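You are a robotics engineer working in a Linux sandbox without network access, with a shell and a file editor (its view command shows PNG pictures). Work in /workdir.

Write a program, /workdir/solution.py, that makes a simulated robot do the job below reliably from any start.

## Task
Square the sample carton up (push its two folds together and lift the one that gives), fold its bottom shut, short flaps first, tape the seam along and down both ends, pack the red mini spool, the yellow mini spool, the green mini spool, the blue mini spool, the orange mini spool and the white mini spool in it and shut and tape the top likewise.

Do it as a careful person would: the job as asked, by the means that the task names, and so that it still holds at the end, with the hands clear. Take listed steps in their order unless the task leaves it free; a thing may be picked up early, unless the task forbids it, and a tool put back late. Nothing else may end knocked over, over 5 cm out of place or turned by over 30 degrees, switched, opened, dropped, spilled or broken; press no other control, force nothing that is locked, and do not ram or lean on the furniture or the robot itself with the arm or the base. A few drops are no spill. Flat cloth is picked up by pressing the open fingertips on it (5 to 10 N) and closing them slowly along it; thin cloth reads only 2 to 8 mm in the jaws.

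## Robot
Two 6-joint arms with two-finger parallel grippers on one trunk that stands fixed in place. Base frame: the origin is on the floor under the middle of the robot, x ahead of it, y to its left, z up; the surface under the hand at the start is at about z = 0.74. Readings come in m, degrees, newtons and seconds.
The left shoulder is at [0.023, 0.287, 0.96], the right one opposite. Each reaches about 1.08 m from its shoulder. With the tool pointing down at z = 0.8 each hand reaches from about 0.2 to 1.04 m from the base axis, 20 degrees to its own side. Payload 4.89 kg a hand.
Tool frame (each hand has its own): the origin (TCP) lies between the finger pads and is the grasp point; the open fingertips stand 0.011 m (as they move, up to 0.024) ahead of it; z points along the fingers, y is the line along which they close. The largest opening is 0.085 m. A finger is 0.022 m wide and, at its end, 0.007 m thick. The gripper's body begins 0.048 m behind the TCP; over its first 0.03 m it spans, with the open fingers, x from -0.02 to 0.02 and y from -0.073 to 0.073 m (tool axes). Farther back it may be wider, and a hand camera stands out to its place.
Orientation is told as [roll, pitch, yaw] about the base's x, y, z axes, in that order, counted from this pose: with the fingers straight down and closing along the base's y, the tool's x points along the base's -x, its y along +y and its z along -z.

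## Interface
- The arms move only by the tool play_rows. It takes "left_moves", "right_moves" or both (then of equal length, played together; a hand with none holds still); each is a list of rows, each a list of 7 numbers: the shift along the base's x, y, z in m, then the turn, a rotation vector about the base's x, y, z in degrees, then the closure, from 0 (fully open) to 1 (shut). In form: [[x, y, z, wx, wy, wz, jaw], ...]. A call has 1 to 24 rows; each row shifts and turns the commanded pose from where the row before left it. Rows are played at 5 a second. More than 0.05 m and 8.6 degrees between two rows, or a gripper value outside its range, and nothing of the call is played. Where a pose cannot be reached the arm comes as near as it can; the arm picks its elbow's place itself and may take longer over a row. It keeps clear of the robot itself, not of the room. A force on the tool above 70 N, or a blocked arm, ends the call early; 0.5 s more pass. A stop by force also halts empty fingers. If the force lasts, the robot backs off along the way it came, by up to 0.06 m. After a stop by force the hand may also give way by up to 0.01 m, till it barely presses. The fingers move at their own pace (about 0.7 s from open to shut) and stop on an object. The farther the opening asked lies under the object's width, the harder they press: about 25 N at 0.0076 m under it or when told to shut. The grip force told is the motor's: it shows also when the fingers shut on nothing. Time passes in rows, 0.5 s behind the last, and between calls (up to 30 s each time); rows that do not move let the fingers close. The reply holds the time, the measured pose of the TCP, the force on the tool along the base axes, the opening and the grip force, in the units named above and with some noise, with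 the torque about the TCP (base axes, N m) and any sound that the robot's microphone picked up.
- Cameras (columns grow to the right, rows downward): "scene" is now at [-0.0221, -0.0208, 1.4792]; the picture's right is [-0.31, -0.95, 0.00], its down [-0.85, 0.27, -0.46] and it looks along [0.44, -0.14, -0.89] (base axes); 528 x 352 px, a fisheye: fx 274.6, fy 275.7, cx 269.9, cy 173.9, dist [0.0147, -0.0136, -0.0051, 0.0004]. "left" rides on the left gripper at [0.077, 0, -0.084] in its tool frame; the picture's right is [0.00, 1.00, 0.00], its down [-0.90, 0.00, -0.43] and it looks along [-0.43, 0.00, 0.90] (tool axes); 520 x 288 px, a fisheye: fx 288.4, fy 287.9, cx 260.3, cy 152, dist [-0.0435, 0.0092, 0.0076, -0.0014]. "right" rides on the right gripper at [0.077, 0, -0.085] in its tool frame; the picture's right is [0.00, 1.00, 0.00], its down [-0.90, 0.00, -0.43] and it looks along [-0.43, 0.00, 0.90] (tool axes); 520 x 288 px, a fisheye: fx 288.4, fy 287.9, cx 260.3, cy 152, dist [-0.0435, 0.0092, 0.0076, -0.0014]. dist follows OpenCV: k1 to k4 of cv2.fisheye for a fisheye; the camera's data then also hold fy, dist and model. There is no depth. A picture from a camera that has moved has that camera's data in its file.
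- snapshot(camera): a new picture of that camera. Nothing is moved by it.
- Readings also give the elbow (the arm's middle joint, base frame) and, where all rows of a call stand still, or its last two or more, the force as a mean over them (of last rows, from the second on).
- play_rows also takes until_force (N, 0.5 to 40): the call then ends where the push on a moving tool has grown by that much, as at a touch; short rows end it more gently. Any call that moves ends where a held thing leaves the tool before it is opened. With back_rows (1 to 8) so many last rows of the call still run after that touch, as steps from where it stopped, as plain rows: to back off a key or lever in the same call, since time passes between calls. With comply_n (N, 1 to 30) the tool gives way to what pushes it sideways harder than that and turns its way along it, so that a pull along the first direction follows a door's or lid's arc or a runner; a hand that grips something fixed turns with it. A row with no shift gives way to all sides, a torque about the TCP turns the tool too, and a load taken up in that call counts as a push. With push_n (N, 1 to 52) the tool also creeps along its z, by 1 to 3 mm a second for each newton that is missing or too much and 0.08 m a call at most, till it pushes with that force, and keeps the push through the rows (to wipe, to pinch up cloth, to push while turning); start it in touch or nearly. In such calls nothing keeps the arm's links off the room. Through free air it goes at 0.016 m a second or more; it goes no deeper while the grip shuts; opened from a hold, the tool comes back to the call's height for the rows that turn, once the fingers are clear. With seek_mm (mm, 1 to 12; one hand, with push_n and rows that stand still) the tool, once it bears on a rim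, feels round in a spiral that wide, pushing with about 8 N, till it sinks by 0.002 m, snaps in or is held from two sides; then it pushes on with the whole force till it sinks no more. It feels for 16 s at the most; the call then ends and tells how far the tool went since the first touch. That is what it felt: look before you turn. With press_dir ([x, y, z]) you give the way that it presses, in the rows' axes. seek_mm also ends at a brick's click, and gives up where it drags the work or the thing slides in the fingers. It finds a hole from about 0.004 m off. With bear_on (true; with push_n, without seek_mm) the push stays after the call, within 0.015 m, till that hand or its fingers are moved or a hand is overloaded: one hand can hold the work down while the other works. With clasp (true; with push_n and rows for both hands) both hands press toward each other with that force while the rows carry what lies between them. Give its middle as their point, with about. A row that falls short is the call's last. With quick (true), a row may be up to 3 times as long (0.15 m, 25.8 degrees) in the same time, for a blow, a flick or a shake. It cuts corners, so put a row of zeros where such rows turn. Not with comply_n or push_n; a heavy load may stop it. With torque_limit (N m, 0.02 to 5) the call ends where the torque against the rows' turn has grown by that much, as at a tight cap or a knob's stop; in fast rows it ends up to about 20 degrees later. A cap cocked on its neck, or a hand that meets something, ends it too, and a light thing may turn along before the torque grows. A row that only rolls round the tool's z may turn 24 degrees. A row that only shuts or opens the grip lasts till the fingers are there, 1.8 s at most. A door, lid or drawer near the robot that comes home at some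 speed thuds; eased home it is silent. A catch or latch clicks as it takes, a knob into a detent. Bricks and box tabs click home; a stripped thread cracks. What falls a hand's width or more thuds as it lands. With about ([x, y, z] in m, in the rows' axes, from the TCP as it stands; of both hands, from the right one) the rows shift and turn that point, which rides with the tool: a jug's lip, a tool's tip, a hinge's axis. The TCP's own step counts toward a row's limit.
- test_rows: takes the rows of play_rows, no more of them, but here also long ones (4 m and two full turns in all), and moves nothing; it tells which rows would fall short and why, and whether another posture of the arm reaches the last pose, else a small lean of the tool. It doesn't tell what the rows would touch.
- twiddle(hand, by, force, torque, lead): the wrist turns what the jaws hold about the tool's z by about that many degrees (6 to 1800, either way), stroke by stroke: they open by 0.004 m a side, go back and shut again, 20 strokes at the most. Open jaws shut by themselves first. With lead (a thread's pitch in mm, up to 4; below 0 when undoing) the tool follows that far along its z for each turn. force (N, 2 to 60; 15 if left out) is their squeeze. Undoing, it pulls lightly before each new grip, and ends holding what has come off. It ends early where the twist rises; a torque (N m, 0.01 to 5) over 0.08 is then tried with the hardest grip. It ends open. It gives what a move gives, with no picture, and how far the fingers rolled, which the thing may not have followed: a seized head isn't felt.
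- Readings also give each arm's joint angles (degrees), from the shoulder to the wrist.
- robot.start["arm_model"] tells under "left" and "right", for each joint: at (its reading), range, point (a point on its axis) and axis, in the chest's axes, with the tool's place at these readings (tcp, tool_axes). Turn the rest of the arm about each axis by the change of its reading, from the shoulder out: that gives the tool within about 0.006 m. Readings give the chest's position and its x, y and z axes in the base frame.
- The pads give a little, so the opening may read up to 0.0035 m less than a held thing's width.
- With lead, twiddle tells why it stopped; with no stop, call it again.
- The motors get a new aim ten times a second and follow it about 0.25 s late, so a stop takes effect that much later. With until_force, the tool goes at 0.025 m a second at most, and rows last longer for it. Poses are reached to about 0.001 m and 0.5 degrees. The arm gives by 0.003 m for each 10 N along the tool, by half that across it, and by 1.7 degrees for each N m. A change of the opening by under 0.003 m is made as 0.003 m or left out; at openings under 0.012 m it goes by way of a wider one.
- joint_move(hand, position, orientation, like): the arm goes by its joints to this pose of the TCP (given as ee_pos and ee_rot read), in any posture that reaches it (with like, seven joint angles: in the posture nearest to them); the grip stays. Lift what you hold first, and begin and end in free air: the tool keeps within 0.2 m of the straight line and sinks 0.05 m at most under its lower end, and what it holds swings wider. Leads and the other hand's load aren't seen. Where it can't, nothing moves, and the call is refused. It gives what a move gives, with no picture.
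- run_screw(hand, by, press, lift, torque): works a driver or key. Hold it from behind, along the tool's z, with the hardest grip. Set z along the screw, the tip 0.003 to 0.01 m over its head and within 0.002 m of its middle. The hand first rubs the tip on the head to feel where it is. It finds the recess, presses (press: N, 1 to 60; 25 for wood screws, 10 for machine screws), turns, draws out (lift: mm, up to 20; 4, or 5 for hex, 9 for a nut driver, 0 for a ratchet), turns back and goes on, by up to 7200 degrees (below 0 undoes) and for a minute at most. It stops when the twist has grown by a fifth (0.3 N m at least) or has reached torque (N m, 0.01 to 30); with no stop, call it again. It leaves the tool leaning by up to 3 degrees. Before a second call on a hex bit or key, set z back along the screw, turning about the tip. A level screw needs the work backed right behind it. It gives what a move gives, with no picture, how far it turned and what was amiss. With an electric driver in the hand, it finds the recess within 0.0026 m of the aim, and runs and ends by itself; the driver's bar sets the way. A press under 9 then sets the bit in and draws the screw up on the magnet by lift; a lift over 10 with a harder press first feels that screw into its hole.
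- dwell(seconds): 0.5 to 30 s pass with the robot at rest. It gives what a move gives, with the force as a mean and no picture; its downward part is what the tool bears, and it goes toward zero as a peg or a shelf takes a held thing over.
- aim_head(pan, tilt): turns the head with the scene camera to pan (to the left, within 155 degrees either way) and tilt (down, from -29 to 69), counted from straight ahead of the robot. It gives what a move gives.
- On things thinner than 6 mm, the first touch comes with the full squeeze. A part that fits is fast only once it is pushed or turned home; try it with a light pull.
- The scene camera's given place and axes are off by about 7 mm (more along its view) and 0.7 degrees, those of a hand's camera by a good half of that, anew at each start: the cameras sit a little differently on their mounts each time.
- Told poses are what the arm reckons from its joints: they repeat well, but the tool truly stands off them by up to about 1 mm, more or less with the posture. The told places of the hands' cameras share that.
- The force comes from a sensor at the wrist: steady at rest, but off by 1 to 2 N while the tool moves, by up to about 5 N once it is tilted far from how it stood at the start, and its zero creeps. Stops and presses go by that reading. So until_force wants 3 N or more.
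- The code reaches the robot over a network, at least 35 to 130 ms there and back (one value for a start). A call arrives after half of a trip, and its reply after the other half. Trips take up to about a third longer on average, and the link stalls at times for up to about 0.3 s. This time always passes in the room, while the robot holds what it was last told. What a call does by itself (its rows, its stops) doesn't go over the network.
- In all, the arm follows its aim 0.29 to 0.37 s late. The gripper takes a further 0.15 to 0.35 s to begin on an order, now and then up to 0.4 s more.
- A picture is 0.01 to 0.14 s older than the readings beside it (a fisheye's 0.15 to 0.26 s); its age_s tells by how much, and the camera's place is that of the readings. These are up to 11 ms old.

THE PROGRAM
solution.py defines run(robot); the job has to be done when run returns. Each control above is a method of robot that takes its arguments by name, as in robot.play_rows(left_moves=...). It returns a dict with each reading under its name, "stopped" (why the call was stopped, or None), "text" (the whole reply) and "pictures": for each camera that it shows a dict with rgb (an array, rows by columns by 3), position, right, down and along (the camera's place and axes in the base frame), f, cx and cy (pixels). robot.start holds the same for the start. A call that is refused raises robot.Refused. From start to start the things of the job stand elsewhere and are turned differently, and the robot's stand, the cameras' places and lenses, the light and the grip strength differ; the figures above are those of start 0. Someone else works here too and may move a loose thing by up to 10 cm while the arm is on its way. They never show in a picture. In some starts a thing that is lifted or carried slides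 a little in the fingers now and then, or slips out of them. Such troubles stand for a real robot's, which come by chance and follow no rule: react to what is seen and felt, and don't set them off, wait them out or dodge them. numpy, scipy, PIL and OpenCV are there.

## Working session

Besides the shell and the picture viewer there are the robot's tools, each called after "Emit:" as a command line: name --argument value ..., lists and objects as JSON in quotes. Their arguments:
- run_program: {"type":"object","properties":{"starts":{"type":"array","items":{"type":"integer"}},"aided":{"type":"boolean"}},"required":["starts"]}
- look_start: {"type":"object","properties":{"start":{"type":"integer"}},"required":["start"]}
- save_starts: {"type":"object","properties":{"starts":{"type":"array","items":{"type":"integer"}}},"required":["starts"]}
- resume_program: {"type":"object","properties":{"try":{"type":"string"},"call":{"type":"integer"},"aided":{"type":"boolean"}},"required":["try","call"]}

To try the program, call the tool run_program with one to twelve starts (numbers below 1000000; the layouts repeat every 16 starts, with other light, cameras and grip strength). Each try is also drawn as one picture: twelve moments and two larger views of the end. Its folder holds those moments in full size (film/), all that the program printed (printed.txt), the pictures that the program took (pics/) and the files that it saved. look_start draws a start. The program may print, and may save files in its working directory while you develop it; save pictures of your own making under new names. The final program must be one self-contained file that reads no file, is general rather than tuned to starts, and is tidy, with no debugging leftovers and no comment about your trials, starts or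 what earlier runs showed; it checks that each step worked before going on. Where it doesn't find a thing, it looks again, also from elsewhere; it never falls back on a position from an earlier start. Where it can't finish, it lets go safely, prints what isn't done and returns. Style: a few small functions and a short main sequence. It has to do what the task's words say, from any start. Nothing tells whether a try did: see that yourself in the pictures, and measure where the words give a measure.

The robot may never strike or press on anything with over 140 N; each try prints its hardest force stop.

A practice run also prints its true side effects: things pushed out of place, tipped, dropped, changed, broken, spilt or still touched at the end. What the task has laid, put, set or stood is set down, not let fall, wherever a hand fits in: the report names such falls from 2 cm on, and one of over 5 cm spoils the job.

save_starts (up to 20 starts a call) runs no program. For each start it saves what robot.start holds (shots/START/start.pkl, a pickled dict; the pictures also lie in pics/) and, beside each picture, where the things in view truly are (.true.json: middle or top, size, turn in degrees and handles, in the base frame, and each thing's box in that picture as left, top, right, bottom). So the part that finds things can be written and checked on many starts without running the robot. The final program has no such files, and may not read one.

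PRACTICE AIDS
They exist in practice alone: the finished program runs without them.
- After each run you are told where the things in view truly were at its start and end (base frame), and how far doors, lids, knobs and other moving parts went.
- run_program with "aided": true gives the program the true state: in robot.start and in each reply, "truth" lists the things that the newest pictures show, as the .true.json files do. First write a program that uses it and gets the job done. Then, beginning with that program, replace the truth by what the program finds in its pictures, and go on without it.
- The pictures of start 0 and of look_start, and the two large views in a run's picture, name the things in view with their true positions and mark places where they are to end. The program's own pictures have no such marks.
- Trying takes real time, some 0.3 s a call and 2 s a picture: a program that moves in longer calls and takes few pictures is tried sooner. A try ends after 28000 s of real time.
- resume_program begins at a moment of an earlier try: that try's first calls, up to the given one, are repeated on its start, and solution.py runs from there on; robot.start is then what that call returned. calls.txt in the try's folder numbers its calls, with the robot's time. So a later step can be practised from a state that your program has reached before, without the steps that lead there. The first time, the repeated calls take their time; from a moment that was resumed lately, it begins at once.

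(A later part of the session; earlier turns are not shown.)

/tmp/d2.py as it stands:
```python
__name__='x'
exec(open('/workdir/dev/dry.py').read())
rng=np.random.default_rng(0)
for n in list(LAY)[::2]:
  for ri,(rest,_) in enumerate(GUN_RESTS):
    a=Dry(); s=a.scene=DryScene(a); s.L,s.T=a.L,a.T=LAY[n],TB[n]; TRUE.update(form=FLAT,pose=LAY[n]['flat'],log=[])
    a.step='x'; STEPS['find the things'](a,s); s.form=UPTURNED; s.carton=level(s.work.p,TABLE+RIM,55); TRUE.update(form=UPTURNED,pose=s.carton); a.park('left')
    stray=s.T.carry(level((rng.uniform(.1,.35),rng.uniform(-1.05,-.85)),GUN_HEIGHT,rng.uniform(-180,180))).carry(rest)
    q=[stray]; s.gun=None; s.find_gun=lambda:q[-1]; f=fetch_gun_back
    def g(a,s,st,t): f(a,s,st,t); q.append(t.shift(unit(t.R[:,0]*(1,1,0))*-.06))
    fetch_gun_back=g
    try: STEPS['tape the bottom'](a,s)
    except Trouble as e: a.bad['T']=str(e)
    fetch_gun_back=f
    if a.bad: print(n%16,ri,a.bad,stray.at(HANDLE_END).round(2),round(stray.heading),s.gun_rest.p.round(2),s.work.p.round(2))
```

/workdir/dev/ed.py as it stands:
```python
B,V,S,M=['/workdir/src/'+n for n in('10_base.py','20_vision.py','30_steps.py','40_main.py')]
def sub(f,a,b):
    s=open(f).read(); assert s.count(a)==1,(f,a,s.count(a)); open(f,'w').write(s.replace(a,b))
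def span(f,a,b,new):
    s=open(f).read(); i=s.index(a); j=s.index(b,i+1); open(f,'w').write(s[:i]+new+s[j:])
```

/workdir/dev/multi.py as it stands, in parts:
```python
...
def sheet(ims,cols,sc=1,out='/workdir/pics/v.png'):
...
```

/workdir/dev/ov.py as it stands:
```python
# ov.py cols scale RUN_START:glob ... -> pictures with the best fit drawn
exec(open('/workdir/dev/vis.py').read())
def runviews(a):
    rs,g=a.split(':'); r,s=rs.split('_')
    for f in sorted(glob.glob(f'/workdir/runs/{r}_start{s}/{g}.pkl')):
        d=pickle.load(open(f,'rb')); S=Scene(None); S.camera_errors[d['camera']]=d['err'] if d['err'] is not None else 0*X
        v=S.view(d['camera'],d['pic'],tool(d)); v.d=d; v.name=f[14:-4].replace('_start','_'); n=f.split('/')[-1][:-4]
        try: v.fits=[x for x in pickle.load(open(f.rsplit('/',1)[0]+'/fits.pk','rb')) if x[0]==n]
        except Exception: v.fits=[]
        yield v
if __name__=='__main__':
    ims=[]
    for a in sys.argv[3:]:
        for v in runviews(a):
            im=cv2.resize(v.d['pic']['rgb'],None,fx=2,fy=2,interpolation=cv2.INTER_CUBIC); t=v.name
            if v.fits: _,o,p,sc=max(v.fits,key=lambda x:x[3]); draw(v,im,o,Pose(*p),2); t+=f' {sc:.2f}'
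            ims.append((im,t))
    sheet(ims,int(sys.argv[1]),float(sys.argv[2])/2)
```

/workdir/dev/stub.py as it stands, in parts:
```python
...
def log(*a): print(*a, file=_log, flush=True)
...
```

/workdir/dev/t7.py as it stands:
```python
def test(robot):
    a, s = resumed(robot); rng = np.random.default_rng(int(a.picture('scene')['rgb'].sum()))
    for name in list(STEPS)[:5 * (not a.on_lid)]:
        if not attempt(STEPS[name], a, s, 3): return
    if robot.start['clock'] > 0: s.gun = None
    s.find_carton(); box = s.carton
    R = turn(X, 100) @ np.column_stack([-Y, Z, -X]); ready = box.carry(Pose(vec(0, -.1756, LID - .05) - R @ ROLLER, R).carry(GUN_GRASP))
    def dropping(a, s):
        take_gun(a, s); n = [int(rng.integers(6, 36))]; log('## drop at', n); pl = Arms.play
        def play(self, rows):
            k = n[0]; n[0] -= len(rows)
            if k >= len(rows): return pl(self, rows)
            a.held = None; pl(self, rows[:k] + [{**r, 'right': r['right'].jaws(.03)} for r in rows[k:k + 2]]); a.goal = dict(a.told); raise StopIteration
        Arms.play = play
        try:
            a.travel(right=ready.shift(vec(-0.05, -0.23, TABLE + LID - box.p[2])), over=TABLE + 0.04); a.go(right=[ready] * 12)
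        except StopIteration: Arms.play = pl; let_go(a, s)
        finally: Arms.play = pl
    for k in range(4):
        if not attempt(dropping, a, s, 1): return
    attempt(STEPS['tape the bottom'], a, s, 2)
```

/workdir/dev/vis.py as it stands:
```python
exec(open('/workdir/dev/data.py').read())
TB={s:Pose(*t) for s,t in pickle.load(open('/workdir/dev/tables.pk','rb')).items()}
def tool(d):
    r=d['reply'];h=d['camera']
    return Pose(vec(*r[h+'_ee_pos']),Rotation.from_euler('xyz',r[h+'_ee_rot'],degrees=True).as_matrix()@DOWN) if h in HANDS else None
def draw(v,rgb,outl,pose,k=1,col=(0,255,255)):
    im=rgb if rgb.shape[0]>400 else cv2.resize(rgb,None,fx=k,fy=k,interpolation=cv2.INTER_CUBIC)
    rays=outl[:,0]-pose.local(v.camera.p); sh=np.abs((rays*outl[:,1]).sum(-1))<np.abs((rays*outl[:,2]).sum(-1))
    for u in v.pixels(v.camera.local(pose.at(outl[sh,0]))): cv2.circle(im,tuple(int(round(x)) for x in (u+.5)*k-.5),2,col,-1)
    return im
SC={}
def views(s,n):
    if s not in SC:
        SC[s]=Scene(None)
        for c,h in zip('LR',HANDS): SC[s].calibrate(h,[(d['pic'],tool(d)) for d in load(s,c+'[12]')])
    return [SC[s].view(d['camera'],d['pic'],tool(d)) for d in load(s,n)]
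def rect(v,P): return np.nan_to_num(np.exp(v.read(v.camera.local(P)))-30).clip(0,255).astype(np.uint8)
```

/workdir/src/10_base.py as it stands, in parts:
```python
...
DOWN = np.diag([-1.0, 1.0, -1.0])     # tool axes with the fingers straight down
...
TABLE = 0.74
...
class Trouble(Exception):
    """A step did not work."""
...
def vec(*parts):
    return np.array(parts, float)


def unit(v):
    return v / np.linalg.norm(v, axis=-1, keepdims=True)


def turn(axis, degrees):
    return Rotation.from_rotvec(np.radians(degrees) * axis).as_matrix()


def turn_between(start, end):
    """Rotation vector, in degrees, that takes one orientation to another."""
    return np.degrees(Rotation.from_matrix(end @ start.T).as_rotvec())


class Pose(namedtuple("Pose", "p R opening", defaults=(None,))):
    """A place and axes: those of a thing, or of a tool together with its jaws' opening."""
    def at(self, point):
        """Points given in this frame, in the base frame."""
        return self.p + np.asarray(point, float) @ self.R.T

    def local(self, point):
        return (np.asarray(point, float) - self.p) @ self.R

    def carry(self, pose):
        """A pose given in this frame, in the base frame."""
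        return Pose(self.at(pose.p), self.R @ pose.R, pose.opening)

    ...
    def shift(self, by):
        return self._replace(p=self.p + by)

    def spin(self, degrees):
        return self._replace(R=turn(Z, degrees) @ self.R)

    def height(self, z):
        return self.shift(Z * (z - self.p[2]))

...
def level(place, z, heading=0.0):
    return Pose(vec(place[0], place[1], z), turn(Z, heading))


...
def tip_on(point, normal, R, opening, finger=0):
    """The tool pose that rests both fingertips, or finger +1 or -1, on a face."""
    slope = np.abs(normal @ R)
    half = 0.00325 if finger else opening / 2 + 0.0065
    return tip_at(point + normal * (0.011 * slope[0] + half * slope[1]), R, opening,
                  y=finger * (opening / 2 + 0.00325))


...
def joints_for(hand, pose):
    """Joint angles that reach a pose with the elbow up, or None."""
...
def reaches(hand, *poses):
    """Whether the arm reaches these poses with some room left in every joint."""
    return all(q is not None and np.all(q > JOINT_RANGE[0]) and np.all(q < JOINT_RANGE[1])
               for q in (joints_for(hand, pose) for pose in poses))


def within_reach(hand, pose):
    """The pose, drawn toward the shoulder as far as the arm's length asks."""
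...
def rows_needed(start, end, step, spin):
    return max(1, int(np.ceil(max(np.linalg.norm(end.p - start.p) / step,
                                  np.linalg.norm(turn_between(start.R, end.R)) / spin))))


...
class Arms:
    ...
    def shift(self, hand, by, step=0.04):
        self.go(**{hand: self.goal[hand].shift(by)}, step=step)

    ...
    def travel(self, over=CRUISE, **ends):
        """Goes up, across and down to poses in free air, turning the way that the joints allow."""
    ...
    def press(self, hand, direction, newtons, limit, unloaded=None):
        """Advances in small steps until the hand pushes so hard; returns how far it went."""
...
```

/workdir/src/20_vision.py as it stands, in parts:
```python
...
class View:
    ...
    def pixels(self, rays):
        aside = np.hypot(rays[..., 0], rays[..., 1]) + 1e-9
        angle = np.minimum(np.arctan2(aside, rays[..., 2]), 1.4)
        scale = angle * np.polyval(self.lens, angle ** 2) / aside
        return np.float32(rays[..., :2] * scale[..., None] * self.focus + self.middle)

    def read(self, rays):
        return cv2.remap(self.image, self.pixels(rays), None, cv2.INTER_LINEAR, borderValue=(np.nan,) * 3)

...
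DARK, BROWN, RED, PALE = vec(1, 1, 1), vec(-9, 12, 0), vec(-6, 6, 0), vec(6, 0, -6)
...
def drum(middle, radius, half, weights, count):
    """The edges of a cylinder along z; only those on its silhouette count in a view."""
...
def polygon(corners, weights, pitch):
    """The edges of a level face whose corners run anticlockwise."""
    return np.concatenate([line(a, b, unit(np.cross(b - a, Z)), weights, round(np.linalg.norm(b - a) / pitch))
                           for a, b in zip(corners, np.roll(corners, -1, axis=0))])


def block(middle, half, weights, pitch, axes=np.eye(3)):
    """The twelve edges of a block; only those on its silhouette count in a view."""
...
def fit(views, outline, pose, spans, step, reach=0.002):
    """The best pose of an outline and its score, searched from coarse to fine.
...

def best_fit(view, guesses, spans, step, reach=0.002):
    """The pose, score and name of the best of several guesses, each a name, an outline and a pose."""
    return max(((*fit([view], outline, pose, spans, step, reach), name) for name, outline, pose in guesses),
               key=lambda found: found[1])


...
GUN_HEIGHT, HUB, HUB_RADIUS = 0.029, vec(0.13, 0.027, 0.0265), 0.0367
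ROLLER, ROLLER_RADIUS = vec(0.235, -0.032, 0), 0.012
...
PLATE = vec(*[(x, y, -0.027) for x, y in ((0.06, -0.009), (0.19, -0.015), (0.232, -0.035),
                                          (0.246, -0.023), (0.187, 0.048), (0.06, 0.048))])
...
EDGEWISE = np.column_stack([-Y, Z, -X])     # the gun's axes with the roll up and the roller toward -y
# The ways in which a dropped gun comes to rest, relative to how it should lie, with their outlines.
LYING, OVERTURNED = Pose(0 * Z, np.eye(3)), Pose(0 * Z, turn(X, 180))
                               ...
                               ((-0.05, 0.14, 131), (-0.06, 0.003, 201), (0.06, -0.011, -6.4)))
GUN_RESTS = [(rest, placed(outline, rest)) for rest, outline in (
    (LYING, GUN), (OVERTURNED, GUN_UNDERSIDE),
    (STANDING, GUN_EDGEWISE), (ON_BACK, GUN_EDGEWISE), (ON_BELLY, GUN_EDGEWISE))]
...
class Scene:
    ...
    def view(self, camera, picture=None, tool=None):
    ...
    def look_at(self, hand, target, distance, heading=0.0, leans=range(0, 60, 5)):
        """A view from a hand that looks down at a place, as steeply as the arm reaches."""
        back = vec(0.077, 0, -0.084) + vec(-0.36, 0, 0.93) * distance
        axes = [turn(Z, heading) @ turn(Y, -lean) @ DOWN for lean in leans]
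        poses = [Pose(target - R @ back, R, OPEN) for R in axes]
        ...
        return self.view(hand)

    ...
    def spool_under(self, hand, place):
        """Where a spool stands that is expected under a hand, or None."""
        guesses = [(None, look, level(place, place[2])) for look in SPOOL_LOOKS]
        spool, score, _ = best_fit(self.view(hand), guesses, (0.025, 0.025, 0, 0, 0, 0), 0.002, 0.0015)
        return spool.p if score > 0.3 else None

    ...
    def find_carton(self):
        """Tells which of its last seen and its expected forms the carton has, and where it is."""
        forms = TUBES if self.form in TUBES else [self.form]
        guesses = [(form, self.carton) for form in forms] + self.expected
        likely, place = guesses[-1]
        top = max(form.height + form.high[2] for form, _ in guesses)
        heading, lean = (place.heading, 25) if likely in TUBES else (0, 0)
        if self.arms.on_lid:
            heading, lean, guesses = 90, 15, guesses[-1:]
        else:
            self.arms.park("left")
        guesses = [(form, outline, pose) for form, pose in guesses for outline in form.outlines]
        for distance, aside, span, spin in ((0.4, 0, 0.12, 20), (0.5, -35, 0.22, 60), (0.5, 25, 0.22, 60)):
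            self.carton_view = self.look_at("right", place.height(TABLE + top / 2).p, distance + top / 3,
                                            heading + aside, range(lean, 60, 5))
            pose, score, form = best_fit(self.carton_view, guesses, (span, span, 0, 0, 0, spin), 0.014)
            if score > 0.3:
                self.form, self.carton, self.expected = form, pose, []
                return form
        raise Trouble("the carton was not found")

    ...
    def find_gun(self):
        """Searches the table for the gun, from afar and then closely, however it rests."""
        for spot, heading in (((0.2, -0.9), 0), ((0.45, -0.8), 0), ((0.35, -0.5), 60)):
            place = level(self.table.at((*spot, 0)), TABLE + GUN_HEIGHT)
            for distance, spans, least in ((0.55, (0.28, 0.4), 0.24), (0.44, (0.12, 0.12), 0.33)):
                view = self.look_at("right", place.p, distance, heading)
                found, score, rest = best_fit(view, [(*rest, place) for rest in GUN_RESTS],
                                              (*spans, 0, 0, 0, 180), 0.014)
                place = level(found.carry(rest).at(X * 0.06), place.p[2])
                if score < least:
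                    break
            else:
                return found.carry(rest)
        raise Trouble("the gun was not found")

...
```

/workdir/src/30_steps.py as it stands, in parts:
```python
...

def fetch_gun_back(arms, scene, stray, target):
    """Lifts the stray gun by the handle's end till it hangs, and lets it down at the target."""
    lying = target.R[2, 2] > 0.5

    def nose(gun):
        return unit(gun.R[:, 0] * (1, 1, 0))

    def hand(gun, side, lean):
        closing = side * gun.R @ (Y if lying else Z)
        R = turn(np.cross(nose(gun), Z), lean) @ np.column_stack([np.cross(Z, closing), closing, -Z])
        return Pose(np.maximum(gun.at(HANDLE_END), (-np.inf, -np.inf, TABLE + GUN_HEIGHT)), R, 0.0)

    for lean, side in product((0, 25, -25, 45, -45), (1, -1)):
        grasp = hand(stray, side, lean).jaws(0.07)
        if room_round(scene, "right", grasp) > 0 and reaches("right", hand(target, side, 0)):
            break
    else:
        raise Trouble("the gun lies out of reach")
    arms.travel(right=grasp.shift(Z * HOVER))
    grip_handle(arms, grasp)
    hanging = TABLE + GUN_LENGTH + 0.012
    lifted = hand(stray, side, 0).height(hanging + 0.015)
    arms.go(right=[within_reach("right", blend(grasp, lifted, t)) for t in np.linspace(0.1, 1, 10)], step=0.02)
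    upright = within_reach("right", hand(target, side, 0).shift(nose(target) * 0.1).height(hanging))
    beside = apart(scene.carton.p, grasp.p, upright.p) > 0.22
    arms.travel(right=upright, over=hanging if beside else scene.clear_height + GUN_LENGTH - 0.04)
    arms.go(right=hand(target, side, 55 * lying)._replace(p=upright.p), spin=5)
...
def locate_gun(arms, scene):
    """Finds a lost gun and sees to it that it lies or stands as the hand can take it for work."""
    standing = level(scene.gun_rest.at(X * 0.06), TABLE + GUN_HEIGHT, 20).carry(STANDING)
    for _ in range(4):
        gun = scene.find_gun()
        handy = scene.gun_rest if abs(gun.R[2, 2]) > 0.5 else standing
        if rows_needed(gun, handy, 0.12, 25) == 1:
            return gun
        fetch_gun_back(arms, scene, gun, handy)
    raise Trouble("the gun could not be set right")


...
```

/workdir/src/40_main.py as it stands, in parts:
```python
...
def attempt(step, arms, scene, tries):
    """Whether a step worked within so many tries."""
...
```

Emit:
resume_program --try "044_start8" --call 74 --aided true

```text
start 8: the program ran to its end; ended at 339 s after 27 calls; force stops 0; side effects: sample carton back bottom is still touched; sample carton front bottom is still touched; picture: runs/046_start8/film.png
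truly, at the start (base frame, m): sample carton middle [0.725, -0.215, 0.742], turned -90.0 degrees; mini spool middle [0.602, 0.102, 0.759], turned 5.0 degrees; sample carton inside top [0.68, -0.215, 0.828], turned -90.0 degrees; mini spool middle [0.677, 0.169, 0.759], turned 82.0 degrees; mini spool middle [0.834, 0.042, 0.759], turned -109.0 degrees; mini spool middle [0.819, 0.137, 0.759], turned 52.0 degrees; mini spool middle [0.919, -0.021, 0.759], turned -143.0 degrees; mini spool middle [0.903, 0.124, 0.759], turned -7.0 degrees; sample carton left bottom flap middle [0.635, -0.18, 0.749], turned to 0.0 degrees (shut 90.0, open 0.0); sample carton front bottom flap middle [0.631, -0.215, 0.742], turned to 0.0 degrees (shut 90.0, open 0.0); sample carton left wall middle [0.725, -0.18, 0.749], turned to 2.0 degrees (shut 90.0, open 0.0); sample carton back bottom flap middle [0.631, -0.385, 0.752], turned to 0.0 degrees (shut 90.0, open 0.0); sample carton back wall middle [0.725, -0.385, 0.752], turned to 178.0 degrees (shut 90.0, open 0.0); sample carton left top flap middle [0.815, -0.18, 0.749], turned to 0.0 degrees (shut 90.0, open 0.0); sample carton front top flap middle [0.819, -0.215, 0.742], turned to 0.0 degrees (shut 90.0, open 0.0); sample carton back top flap middle [0.819, -0.385, 0.752], turned to 0.0 degrees (shut 90.0, open 0.0)
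truly, at the end (base frame, m): sample carton middle [0.628, -0.321, 0.876], turned -35.0 degrees; mini spool middle [0.602, 0.102, 0.759], turned 5.0 degrees; sample carton inside top [0.678, -0.25, 0.921], turned -35.0 degrees; mini spool middle [0.677, 0.169, 0.759], turned 82.0 degrees; mini spool middle [0.834, 0.042, 0.759], turned -109.0 degrees; mini spool middle [0.919, -0.021, 0.759], turned -143.0 degrees; mini spool middle [0.903, 0.124, 0.759], turned -7.0 degrees; sample carton left bottom flap middle [0.612, -0.202, 0.923], turned to 90.0 degrees (shut 90.0, open 0.0); sample carton left wall middle [0.576, -0.178, 0.876], turned to 91.8 degrees (shut 90.0, open 0.0); sample carton back bottom flap middle [0.699, -0.211, 0.927], turned to 90.3 degrees (shut 90.0, open 0.0); sample carton front bottom flap middle [0.653, -0.286, 0.927], turned to 90.3 degrees (shut 90.0, open 0.0); sample carton back wall middle [0.723, -0.176, 0.876], turned to 88.2 degrees (shut 90.0, open 0.0); sample carton right bottom flap middle [0.739, -0.295, 0.923], turned to 90.0 degrees (shut 90.0, open 0.0); sample carton left top flap middle [0.576, -0.178, 0.786], turned to 0.0 degrees (shut 90.0, open 0.0); sample carton front top flap middle [0.628, -0.321, 0.783], turned to -0.8 degrees (shut 90.0, open 0.0)
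truly, parts that move: sample carton left bottom flap turns from 90 (shut) to 0 (open) degrees: 0 at the start, 0 to 90 on the way, 90 at the end; sample carton front bottom flap turns from 90 (shut) to 0 (open) degrees: 0 at the start, 0 to 90.3 on the way, 90.3 at the end; sample carton left wall turns from 90 (shut) to 0 (open) degrees: 2 at the start, 2 to 91.9 on the way, 91.8 at the end; sample carton back bottom flap turns from 90 (shut) to 0 (open) degrees: 0 at the start, 0 to 90.3 on the way, 90.3 at the end; sample carton back wall turns from 90 (shut) to 0 (open) degrees: 178 at the start, 88.1 to 178 on the way, 88.2 at the end; sample carton left top flap turns from 90 (shut) to 0 (open) degrees: 0 at the start, 0 to 0 on the way, 0 at the end; sample carton front top flap turns from 90 (shut) to 0 (open) degrees: 0 at the start, -0.8 to 0 on the way, -0.8 at the end; sample carton back top flap turns from 90 (shut) to 0 (open) degrees: 0 at the start, 0 to 0 on the way, 0 at the end
Trouble: the hand missed the gun's handle
```

```bash
cd /workdir && cat > dev/lq <<'E'
#!/usr/bin/env python3
# lq RUN_START [from] [to]: log with the fits of a picture on one line
import sys,re
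r,s=sys.argv[1].split('_'); L=open(f'/workdir/runs/{r}_start{s}/log.txt').read()
if len(sys.argv)>2: L=L[L.index(sys.argv[2]):]
if len(sys.argv)>3: L=L[:L.find('\n',L.index(sys.argv[3],1))]
o=[];F=[]
for l in L.split('\n')+['']:
    if l.startswith('    fit'): F.append(l); continue
    if F:
        b=max(F,key=lambda x:float(x.split(' s')[-1])); o[-1]+=' | '+re.sub(r' d\[.*\]','',re.sub(r'(\.\d\d\d)\d',r'\1',b[8:])); F=[]
    if l.startswith('  # '): l=re.sub(r'ton\[.*?t\d+ |mid\[.*?\]|\w[bt]f=9\d ','',l)
    o.append(l)
print(re.sub(' +',' ','\n'.join(o)))
E
chmod +x dev/lq; dev/lq 046_8 | cut -c1-170
```

```text
state from /workdir/runs/044_start8/state.pk
 # p001_test lw=92 
248.3 look_at.st r[674 -423 1146] e[0 1 0] F[0 -1 0] o85 
 # p002_find_carton lw=92 | box [ 0.677 -0.249 0.876 ] h54.0 s0.39
252.9 look_at.st r[608 -621 1197] e[0 -1 0] F[1 0 -1] o85 
 # p003_find_gun lw=92 | [ 0.770 -0.592 0.769 ] h5.4 s0.48
273.1 look_at.st r[690 -603 1094] e[0 0 0] F[0 0 0] o85 
 # p004_find_gun lw=92 | [ 0.771 -0.591 0.769 ] h4.6 s0.49
279.6 take_gun.tr r[674 -620 875] e[0 -1 1] F[0 -4 -2] o85 
 # p005_gun_under_hand lw=92 gun[0.775, -0.64, 0.908] y97 t90 | [ 0.775 -0.640 0.907] h94.6 s0.63
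282.2 grip_hand. r[773 -610 874] e[0 0 0] F[0 -3 -2] o50 
284.6 grip_hand.gr r[773 -610 875] e[0 0 2] F[0 -3 2] o22 
286.2 take_gun.sh r[773 -610 923] e[-1 0 0] F[0 -3 -6] o22 
## drop at [23]
289.6 dropping.tr r[823 -620 976] e[1 0 0] F[1 -3 -6] o22 
 ! thud 293.2
293.2 dropping. r[873 -390 1060] e[1 0 1] F[1 -3 -1] o30 thud
294.5 let_go.gr r[872 -390 1060] e[0 0 0] F[2 -4 -1] o38 
296.1 let_go. r[856 -422 1094] e[0 0 -1] F[1 -3 -1] o38 
299.2 let_go.pa r[500 -450 1080] e[0 0 0] F[0 0 -1] o85 
301.6 look_at.st r[607 -620 1197] e[-1 0 0] F[0 0 0] o85 
 # p006_find_gun lw=92 | [ 0.910 -0.503 0.769 ] h-75.5 s0.29
322.4 look_at.st r[819 -506 1095] e[0 0 1] F[0 0 -1] o85 
 # p007_find_gun lw=92 | [ 1.021 -0.432 0.769 ] h-78.8 s0.36
328.2 fetch_gun.tr r[950 -447 1010] e[0 0 -1] F[0 -1 -1] o70 
330.1 grip_hand. r[950 -447 935] e[0 0 0] F[1 -1 -1] o70 
331.9 grip_hand.gr r[950 -447 936] e[0 0 1] F[1 -1 -1] o0 
333.5 let_go.gr r[950 -447 936] e[0 0 -1] F[1 -1 -1] o30 
335.1 let_go. r[929 -451 981] e[0 0 -1] F[0 -1 -1] o30 
338.9 let_go.pa r[500 -450 1080] e[0 0 0] F[0 0 -1] o85 
```

View /workdir/runs/046_start8/film.png

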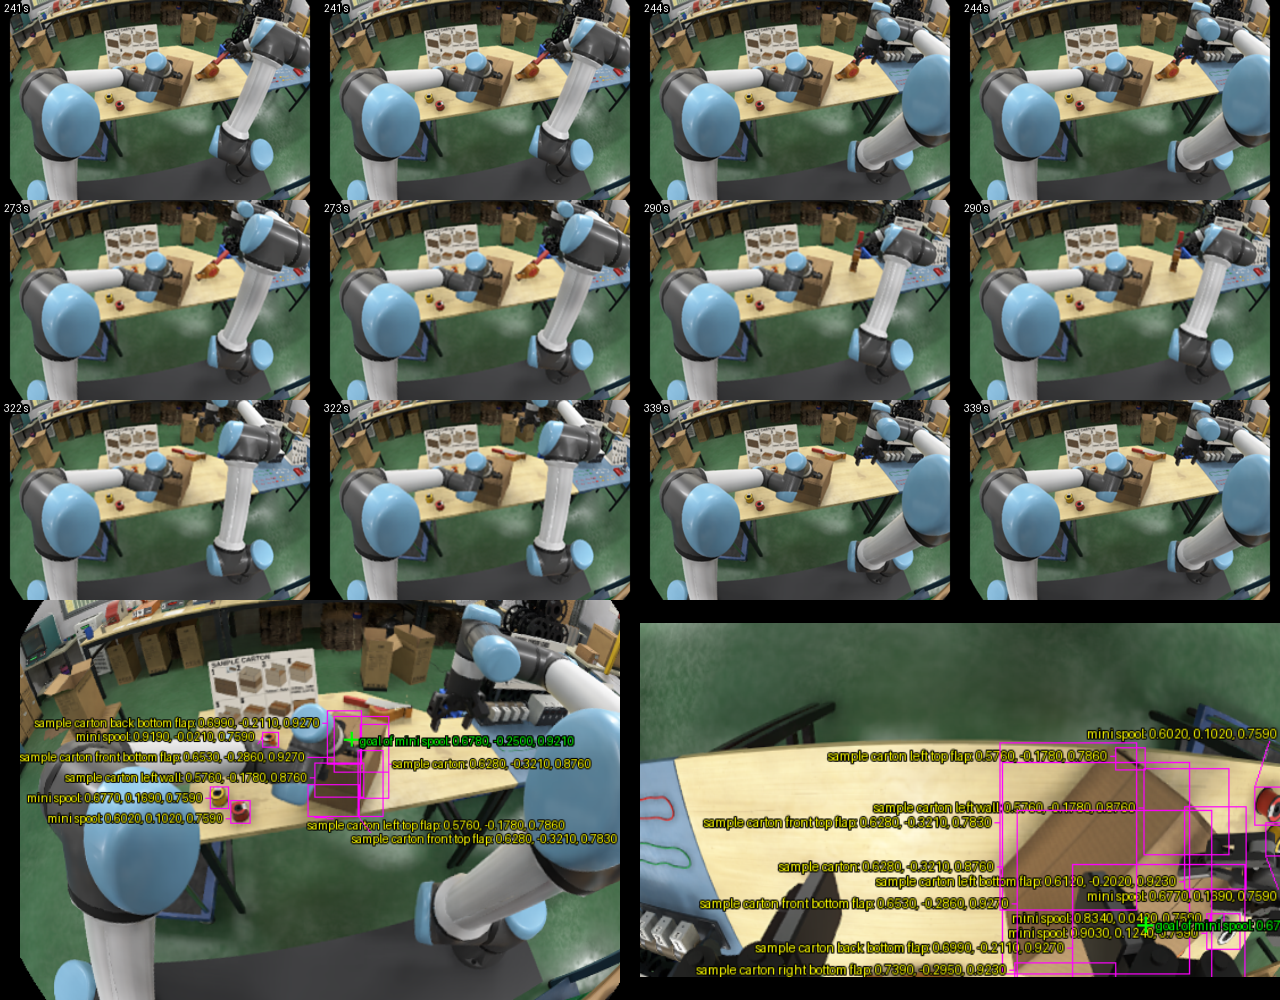

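```bash
cd /workdir && grep -A5 "p00[67]_find" runs/046_start8/log.txt | cut -c1-110; python3 dev/ov.py 2 1.5 '046_8:p00[67]*'; for r in 042_34 042_39 042_35 043_13; do echo $r; grep -B3 "held thing left" runs/${r/_/_start}/log.txt | cut -c1-130 | grep -v "fit\|#" | grep -A4 "take_gun\|take_spoo\|grip_hand" ; done | head -50
```

```text
  # p006_find_gun lw=92 ton[0.628, -0.321, 0.876] y-35 t90 Kbf=90 lbf=90 rbf=90 fbf=90 mid[ 0.6755 -0.2485  0.
    fit  [ 0.9707 -0.5068  0.769 ] h34.3 d[242 113   0][ 0.   0.  34.3] s0.20
    fit  [ 0.9812 -0.5064  0.769 ] h67.8 d[252 114   0][ 0.   0.  67.8] s0.21
    fit  [ 0.9107 -0.5033  0.769 ] h-75.5 d[182 117   0][  0.    0.  -75.5] s0.29
    fit  [ 0.9637 -0.5164  0.769 ] h12.3 d[235 104   0][ 0.   0.  12.3] s0.22
    fit  [ 0.9606 -0.5169  0.769 ] h-162.0 d[232 103   0][  -0.   -0. -162.] s0.23
--
  # p007_find_gun lw=92 ton[0.628, -0.321, 0.876] y-35 t90 Kbf=90 lbf=90 rbf=90 fbf=90 mid[ 0.6755 -0.2485  0.
    fit  [ 0.9739 -0.5502  0.769 ] h-91.6 d[ 74 -44   0][ -0.   -0.  -91.6] s0.18
    fit  [ 0.9822 -0.5047  0.769 ] h66.0 d[82  1  0][ 0.  0. 66.] s0.19
    fit  [ 1.0212 -0.4329  0.769 ] h-78.8 d[121  73   0][  0.    0.  -78.8] s0.36
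    fit  [ 1.0382 -0.4579  0.769 ] h121.5 d[138  48   0][  0.    0.  121.5] s0.23
    fit  [ 1.0181 -0.4657  0.769 ] h-64.3 d[118  40   0][  0.    0.  -64.3] s0.19
042_34
620.8 take_spoo. l[645 166 766] e[0 0 -1] F[0 0 1] o74 
623.1 take_spoo.gr l[645 166 767] e[0 0 0] F[0 0 1] o54 
  ! stopped 624.6 stopped in row 5 (left hand): the held thing left the tool; the commanded pose is now the measured one
--
670.6 take_spoo. l[646 165 768] e[0 0 1] F[-1 0 1] o74 
672.8 take_spoo.gr l[646 165 768] e[0 0 1] F[-1 1 4] o54 
  ! stopped 677.1 stopped in row 19 (left hand): the held thing left the tool; the commanded pose is now the measured one
--
814.1 take_spoo. l[901 70 767] e[0 0 0] F[0 0 1] o74 
816.4 take_spoo.gr l[901 70 767] e[0 1 0] F[0 0 0] o54 
  ! stopped 819.3 stopped in row 12 (left hand): the held thing left the tool; the commanded pose is now the measured one
--
942.9 take_gun. r[726 -686 770] e[0 0 0] F[-1 0 -1] o50 
944.5 take_gun.gr r[726 -686 769] e[0 0 0] F[-1 -1 -2] o22 
946.1 take_gun.sh r[725 -686 818] e[-1 0 -1] F[-1 0 -6] o22 
  ! stopped 951.7 stopped in row 22 (right hand): the held thing left the tool; the commanded pose is now the measured one
--
1066.5 let_go. r[696 -706 1273] e[0 0 0] F[0 0 -1] o85 
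1070.3 let_go.pa r[499 -450 1079] e[-1 0 -1] F[0 -1 0] o85 
042_39
509.1 take_spoo. l[691 148 767] e[0 0 0] F[-1 1 1] o74 
511.3 take_spoo.gr l[690 148 767] e[0 0 0] F[-1 0 1] o54 
  ! stopped 513.1 stopped in row 6 (left hand): the held thing left the tool; the commanded pose is now the measured one
--
825.8 take_gun. r[790 -610 769] e[0 0 0] F[0 1 0] o50 
827.6 take_gun.gr r[789 -610 769] e[0 0 0] F[1 0 2] o22 
829.1 take_gun.sh r[789 -610 819] e[0 0 0] F[0 1 -5] o22 
  ! stopped 831.9 stopped in row 8 (right hand): the held thing left the tool; the commanded pose is now the measured one
--
954.0 let_go. r[724 -625 1274] e[0 0 1] F[-1 0 -1] o85 
957.7 let_go.pa r[500 -450 1079] e[0 0 -1] F[0 1 0] o85 
042_35
631.1 take_spoo. l[688 81 767] e[0 0 0] F[0 -1 0] o74 
632.5 take_spoo.gr l[688 81 768] e[0 0 0] F[0 -1 0] o54 
  ! stopped 634.0 stopped in row 5 (left hand): the held thing left the tool; the commanded pose is now the measured one
--
1033.9 tape_seam.pr r[435 -65 964] e[0 -1 -1] F[-5 3 -7] o22  rip
1037.7 lay. r[435 -66 892] e[-2 -1 -1] F[-6 3 -6] o22  rip, snap, rip
043_13
42.9 grip_hand. r[742 -587 768] e[0 0 -1] F[-1 1 -2] o50 
44.4 grip_hand.gr r[742 -587 769] e[0 0 0] F[-1 1 -1] o22 
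  ! stopped 46.1 stopped in row 4 (right hand): the held thing left the tool; the commanded pose is now the measured one
```

View /workdir/pics/v.png

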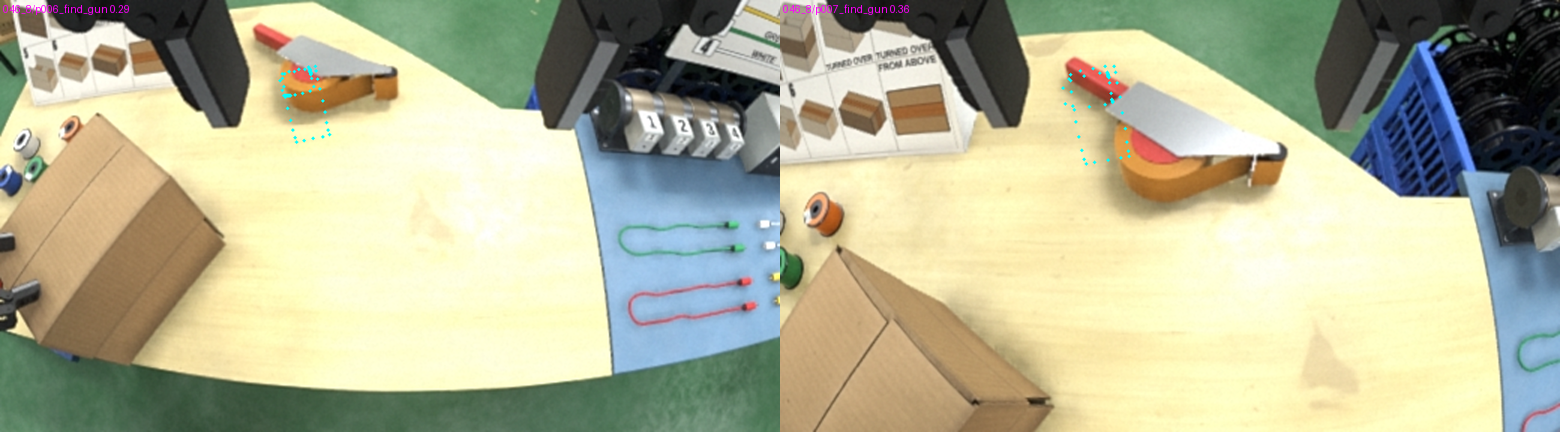

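```bash
cd /workdir && python3 - <<'E'
exec(open('dev/ed.py').read())
span(V,"# The ways in which a dropped gun","GUN_RESTS =",'''# The ways in which a dropped gun comes to rest over a place on the table, with their outlines.
LYING, OVERTURNED, STANDING, ON_BACK, ON_BELLY = (Pose(R @ X * -0.08, R).height(z) for R, z in (
    (np.eye(3), GUN_HEIGHT), (turn(X, 180), GUN_HEIGHT + 0.002), (turn(X, 131) @ EDGEWISE, 0.169),
    (turn(X, 201) @ EDGEWISE, 0.032), (turn(X, -6.4) @ EDGEWISE, 0.018)))
''')
span(V,'        for spot, heading in (((0.2, -0.9), 0)','        raise Trouble("the gun was not found")','''        def search(views, place, spans):
            guesses = [(rest, outline, level(place, TABLE)) for rest, outline in GUN_RESTS]
            return best_fit(views, guesses, (*spans, 0, 0, 0, 180), 0.014)

        for spot, heading in (((0.27, -0.87), 0), ((0.45, -0.8), 0), ((0.35, -0.45), 50)):
            place = self.table.at((*spot, 0))
            found, score, _ = search([self.look_at("right", place, 0.58, heading)], place, (0.3, 0.38))
            if score > 0.24:
                views = [self.look_at("right", found.p, 0.48, heading + aside) for aside in (-30, 30)]
                found, score, rest = search(views, found.p, (0.2, 0.2))
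                if score > 0.3:
                    return found.carry(rest)
''')
sub(V,"def best_fit(view, guesses","def best_fit(views, guesses")
sub(V,"max(((*fit([view], outline","max(((*fit(views, outline")
sub(V,"best_fit(self.view(hand), guesses","best_fit([self.view(hand)], guesses")
sub(V,"best_fit(self.carton_view, guesses","best_fit([self.carton_view], guesses")
span(S,"    standing = level(scene.gun_rest","        fetch_gun_back(arms, scene, gun, handy)",'''    place = level(scene.work.p + vec(0.05, -0.41, 0), TABLE)
    for _ in range(5):
        gun = scene.find_gun()
        handy = place.shift(X * 0.04).carry(LYING) if abs(gun.R[2, 2]) > 0.5 else place.spin(20).carry(STANDING)
        if any(rows_needed(gun, pose, 0.12, 25) == 1 for pose in (handy, scene.gun_rest)):
            return gun
''')
sub(S,'''        raise Trouble("the gun lies out of reach")
''','''        return draw_gun_closer(arms, stray, target)
''')
sub(S,'''def fetch_gun_back''','''def draw_gun_closer(arms, stray, target):
    """Presses the fingertips on the roll and draws the gun toward the target."""
    roll = stray.at(HUB * (1, 1, 0))
    tips = tip_on(roll + Z * (roll[2] - TABLE + 0.015), Z, turn(Y, -50) @ turn(Z, 180) @ DOWN, 0.02)
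    tips = within_reach("right", tips)
    arms.travel(right=tips)
    arms.press("right", -Z, 20, 0.045)
    arms.shift("right", unit((target.p - roll) * (1, 1, 0)) * 0.16, step=0.012)
    arms.shift("right", Z * 0.06)


def fetch_gun_back''')
E
cat > /tmp/r1.py <<'E'
import glob
exec(''.join(open(f).read() for f in sorted(glob.glob('/workdir/src/*.py'))))
np.set_printoptions(precision=0,suppress=True,linewidth=200)
for lean in (0,30,50,60):
 for roll in (0,90,-90,150,180,-150):
  R=turn(Y,-lean)@turn(Z,roll)@DOWN
  xs=[x for x in np.arange(.7,1.3,.01) if reaches('right',tip_on(vec(x,-.5,.8),Z,R,.02))]
  print(lean,roll,xs and round(xs[-1],2),joints_for('right',tip_on(vec(.95,-.5,.8),Z,R,.02))[5].round(),end=' | ')
 print()
E
python3 /tmp/r1.py; python3 /tmp/d2.py | cut -c1-260
```

```text
0 0 0.96 -14.0 | 0 90 0.96 -104.0 | 0 -90 0.96 76.0 | 0 150 0.96 -164.0 | 0 180 0.96 166.0 | 0 -150 0.96 136.0 | 
30 0 1.09 -14.0 | 30 90 1.09 -104.0 | 30 -90 1.09 76.0 | 30 150 1.09 -164.0 | 30 180 1.09 166.0 | 30 -150 1.09 136.0 | 
50 0 1.14 -12.0 | 50 90 1.14 -102.0 | 50 -90 1.14 78.0 | 50 150 1.14 -162.0 | 50 180 1.06 168.0 | 50 -150 1.14 138.0 | 
60 0 1.14 -10.0 | 60 90 1.14 -100.0 | 60 -90 1.14 80.0 | 60 150 1.14 -160.0 | 60 180 0.91 170.0 | 60 -150 1.14 140.0 | 
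2 0 {'x/tape_seam.tr:gun-box': 0.007} [ 0.62 -0.57  0.8 ] 15 [ 0.68 -0.69  0.77] [ 0.69 -0.24  0.74]
```

```bash
cd /workdir && python3 - <<'E'
exec(open('dev/ed.py').read())
sub(S,"turn(Y, -50) @ turn(Z, 180) @ DOWN, 0.02)","turn(Y, -45) @ turn(Z, 145) @ DOWN, 0)")
sub(S,"rows_needed(gun, pose, 0.12, 25)","rows_needed(gun, pose, 0.1, 25)")
sub('dev/t7.py',"rng.integers(6, 36)","rng.integers(4, 28)")
sub('dev/t7.py',"attempt(dropping, a, s, 1)","attempt(dropping, a, s, 2)")
E
dev/build t7
```

```text
(no output)
```

Emit:
resume_program --try "046_start8" --call 101 --aided true

```text
start 8: the program ran to its end; ended at 571 s after 41 calls; force stops 0; side effects: sample carton back bottom is still touched; sample carton front bottom is still touched; picture: runs/047_start8/film.png
truly, at the start (base frame, m): sample carton middle [0.725, -0.215, 0.742], turned -90.0 degrees; mini spool middle [0.602, 0.102, 0.759], turned 5.0 degrees; sample carton inside top [0.68, -0.215, 0.828], turned -90.0 degrees; mini spool middle [0.677, 0.169, 0.759], turned 82.0 degrees; mini spool middle [0.834, 0.042, 0.759], turned -109.0 degrees; mini spool middle [0.819, 0.137, 0.759], turned 52.0 degrees; mini spool middle [0.919, -0.021, 0.759], turned -143.0 degrees; mini spool middle [0.903, 0.124, 0.759], turned -7.0 degrees; sample carton left bottom flap middle [0.635, -0.18, 0.749], turned to 0.0 degrees (shut 90.0, open 0.0); sample carton front bottom flap middle [0.631, -0.215, 0.742], turned to 0.0 degrees (shut 90.0, open 0.0); sample carton left wall middle [0.725, -0.18, 0.749], turned to 2.0 degrees (shut 90.0, open 0.0); sample carton back bottom flap middle [0.631, -0.385, 0.752], turned to 0.0 degrees (shut 90.0, open 0.0); sample carton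 back wall middle [0.725, -0.385, 0.752], turned to 178.0 degrees (shut 90.0, open 0.0); sample carton left top flap middle [0.815, -0.18, 0.749], turned to 0.0 degrees (shut 90.0, open 0.0); sample carton front top flap middle [0.819, -0.215, 0.742], turned to 0.0 degrees (shut 90.0, open 0.0); sample carton back top flap middle [0.819, -0.385, 0.752], turned to 0.0 degrees (shut 90.0, open 0.0)
truly, at the end (base frame, m): sample carton middle [0.628, -0.321, 0.876], turned -35.0 degrees; mini spool middle [0.602, 0.102, 0.759], turned 5.0 degrees; sample carton inside top [0.678, -0.25, 0.921], turned -35.0 degrees; mini spool middle [0.677, 0.169, 0.759], turned 82.0 degrees; mini spool middle [0.834, 0.042, 0.759], turned -109.0 degrees; mini spool middle [0.919, -0.021, 0.759], turned -143.0 degrees; mini spool middle [0.903, 0.124, 0.759], turned -7.0 degrees; sample carton left bottom flap middle [0.612, -0.202, 0.923], turned to 90.0 degrees (shut 90.0, open 0.0); sample carton left wall middle [0.576, -0.178, 0.876], turned to 91.7 degrees (shut 90.0, open 0.0); sample carton back bottom flap middle [0.699, -0.211, 0.927], turned to 90.3 degrees (shut 90.0, open 0.0); sample carton front bottom flap middle [0.653, -0.285, 0.927], turned to 90.3 degrees (shut 90.0, open 0.0); sample carton back wall middle [0.724, -0.176, 0.876], turned to 88.3 degrees (shut 90.0, open 0.0); sample carton right bottom flap middle [0.739, -0.295, 0.923], turned to 90.0 degrees (shut 90.0, open 0.0); sample carton left top flap middle [0.576, -0.178, 0.786], turned to 0.0 degrees (shut 90.0, open 0.0); sample carton front top flap middle [0.627, -0.321, 0.783], turned to -0.8 degrees (shut 90.0, open 0.0)
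truly, parts that move: sample carton left bottom flap turns from 90 (shut) to 0 (open) degrees: 0 at the start, 0 to 90 on the way, 90 at the end; sample carton front bottom flap turns from 90 (shut) to 0 (open) degrees: 0 at the start, 0 to 90.3 on the way, 90.3 at the end; sample carton left wall turns from 90 (shut) to 0 (open) degrees: 2 at the start, 2 to 91.9 on the way, 91.7 at the end; sample carton back bottom flap turns from 90 (shut) to 0 (open) degrees: 0 at the start, 0 to 90.3 on the way, 90.3 at the end; sample carton back wall turns from 90 (shut) to 0 (open) degrees: 178 at the start, 88.1 to 178 on the way, 88.3 at the end; sample carton left top flap turns from 90 (shut) to 0 (open) degrees: 0 at the start, 0 to 0 on the way, 0 at the end; sample carton front top flap turns from 90 (shut) to 0 (open) degrees: 0 at the start, -0.9 to 0 on the way, -0.8 at the end; sample carton back top flap turns from 90 (shut) to 0 (open) degrees: 0 at the start, 0 to 0 on the way, 0 at the end
Trouble: the right hand cannot reach [ 1.05 -0.75  0.87]
Trouble: the right hand cannot reach [ 1.04 -0.8   0.87]
```

```bash
cd /workdir && dev/lq 047_8 | grep -v "look_at\|let_go" | cut -c1-170;  python3 dev/ov.py 3 1 '047_8:p00[3-8]*'
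```

```text
state from /workdir/runs/046_start8/state.pk
 # p001_test lw=92 
 # p002_find_carton lw=92 | box [ 0.676 -0.247 0.876] h52.6 s0.38
 # p003_find_gun lw=92 | [ 1.074 -0.479 0.74 ] h-126.0 s0.32
 # p004_find_gun lw=92 
 # p005_find_gun lw=92 | [ 1.081 -0.482 0.74 ] h-127.8 s0.30
 # p006_find_gun lw=92 | [ 1.085 -0.486 0.74 ] h-128.6 s0.35
 # p007_find_gun lw=92 
 # p008_find_gun lw=92 | [ 1.096 -0.490 0.74 ] h-130.5 s0.30
 # p009_find_gun lw=92 | [ 1.107 -0.406 0.74 ] h-98.1 s0.37
 # p010_find_gun lw=92 
 # p011_find_gun lw=92 | [ 0.971 -0.511 0.74 ] h-80.9 s0.30
 # p012_find_gun lw=92 
 # p013_find_gun lw=92 | [ 1.118 -0.508 0.74 ] h-134.0 s0.29
 # p014_find_gun lw=92 | [ 1.089 -0.465 0.74 ] h-85.1 s0.35
 # p015_find_gun lw=92 
 # p016_find_gun lw=92 | [ 1.106 -0.487 0.74 ] h113.0 s0.27
 # p017_find_gun lw=92 | [ 1.104 -0.452 0.74 ] h-112.0 s0.38
 # p018_find_gun lw=92 
```

View /workdir/pics/v.png

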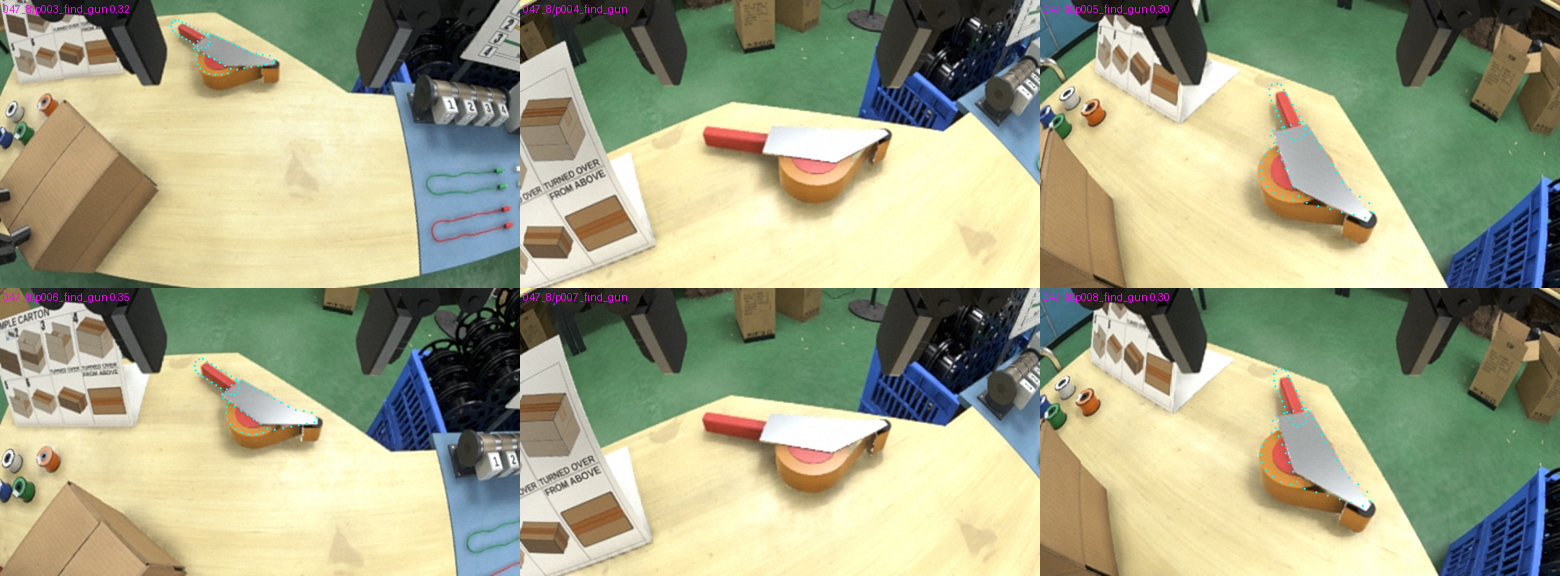

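```bash
cd /workdir && cat > /tmp/g2.py <<'E'
__name__='x'
exec(open('/workdir/dev/ov.py').read())
vs=list(runviews('047_8:p00[45678]*'))+list(runviews('047_8:p01[01]*'))
g=level((1.081,-.482),TABLE,-127.8).carry(OVERTURNED)
H=block(0*Z,(0.058, 0.011, 0.016), RED, 0.014); P=polygon(PLATE,PALE,.016); D=drum(HUB*(1,1,0),.053,.024,-PALE,20); D=D[D[:,0,1]>.04]
for nm,o in (('all',np.concatenate([H,P,D])),):
    p,sc=fit(vs[:2]+vs[-1:],o,g,(.03,.03,.03,15,15,8),.01); print(nm,p.p.round(4),turn_between(np.eye(3),g.R.T@p.R).round(1),sc)
for nm,o in (('H',H),('P',P),('D',D)):
    q,sc=fit(vs,o,p,(.02,.02,.02,0,0,0),.004); print(nm,p.local(q.p).round(4),sc)
print(p.at(HUB),p.at(ROLLER),p.R)
ims=[]
for v in vs[:2]+vs[-1:]:
    im=cv2.resize(v.d['pic']['rgb'],None,fx=4,fy=4,interpolation=cv2.INTER_CUBIC); draw(v,im,np.concatenate([H,P,D]),p,4); c=(v.pixels(v.camera.local(p.at(X*.1)))*4).astype(int); ims.append((im[max(0,c[1]-330):,max(0,c[0]-420):][:700,:840].copy(),v.name))
sheet(ims,3,.6)
E
python3 /tmp/g2.py
```

```text
all [ 1.1281 -0.4284  0.7591] [-2.4  6.5  3.5] 0.2402590128518526
H [-0.0065 -0.0152 -0.0237] 0.14626747519099131
P [-0.008  -0.0048  0.0027] 0.20044817941368348
D [0.0017 0.0035 0.0062] 0.298982254471974
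[ 1.0201 -0.5094  0.7488] [ 0.9985 -0.6253  0.7848] [[-0.6538 -0.7494 -0.1051]
 [-0.7479  0.661  -0.0604]
 [ 0.1147  0.0391 -0.9926]]
```

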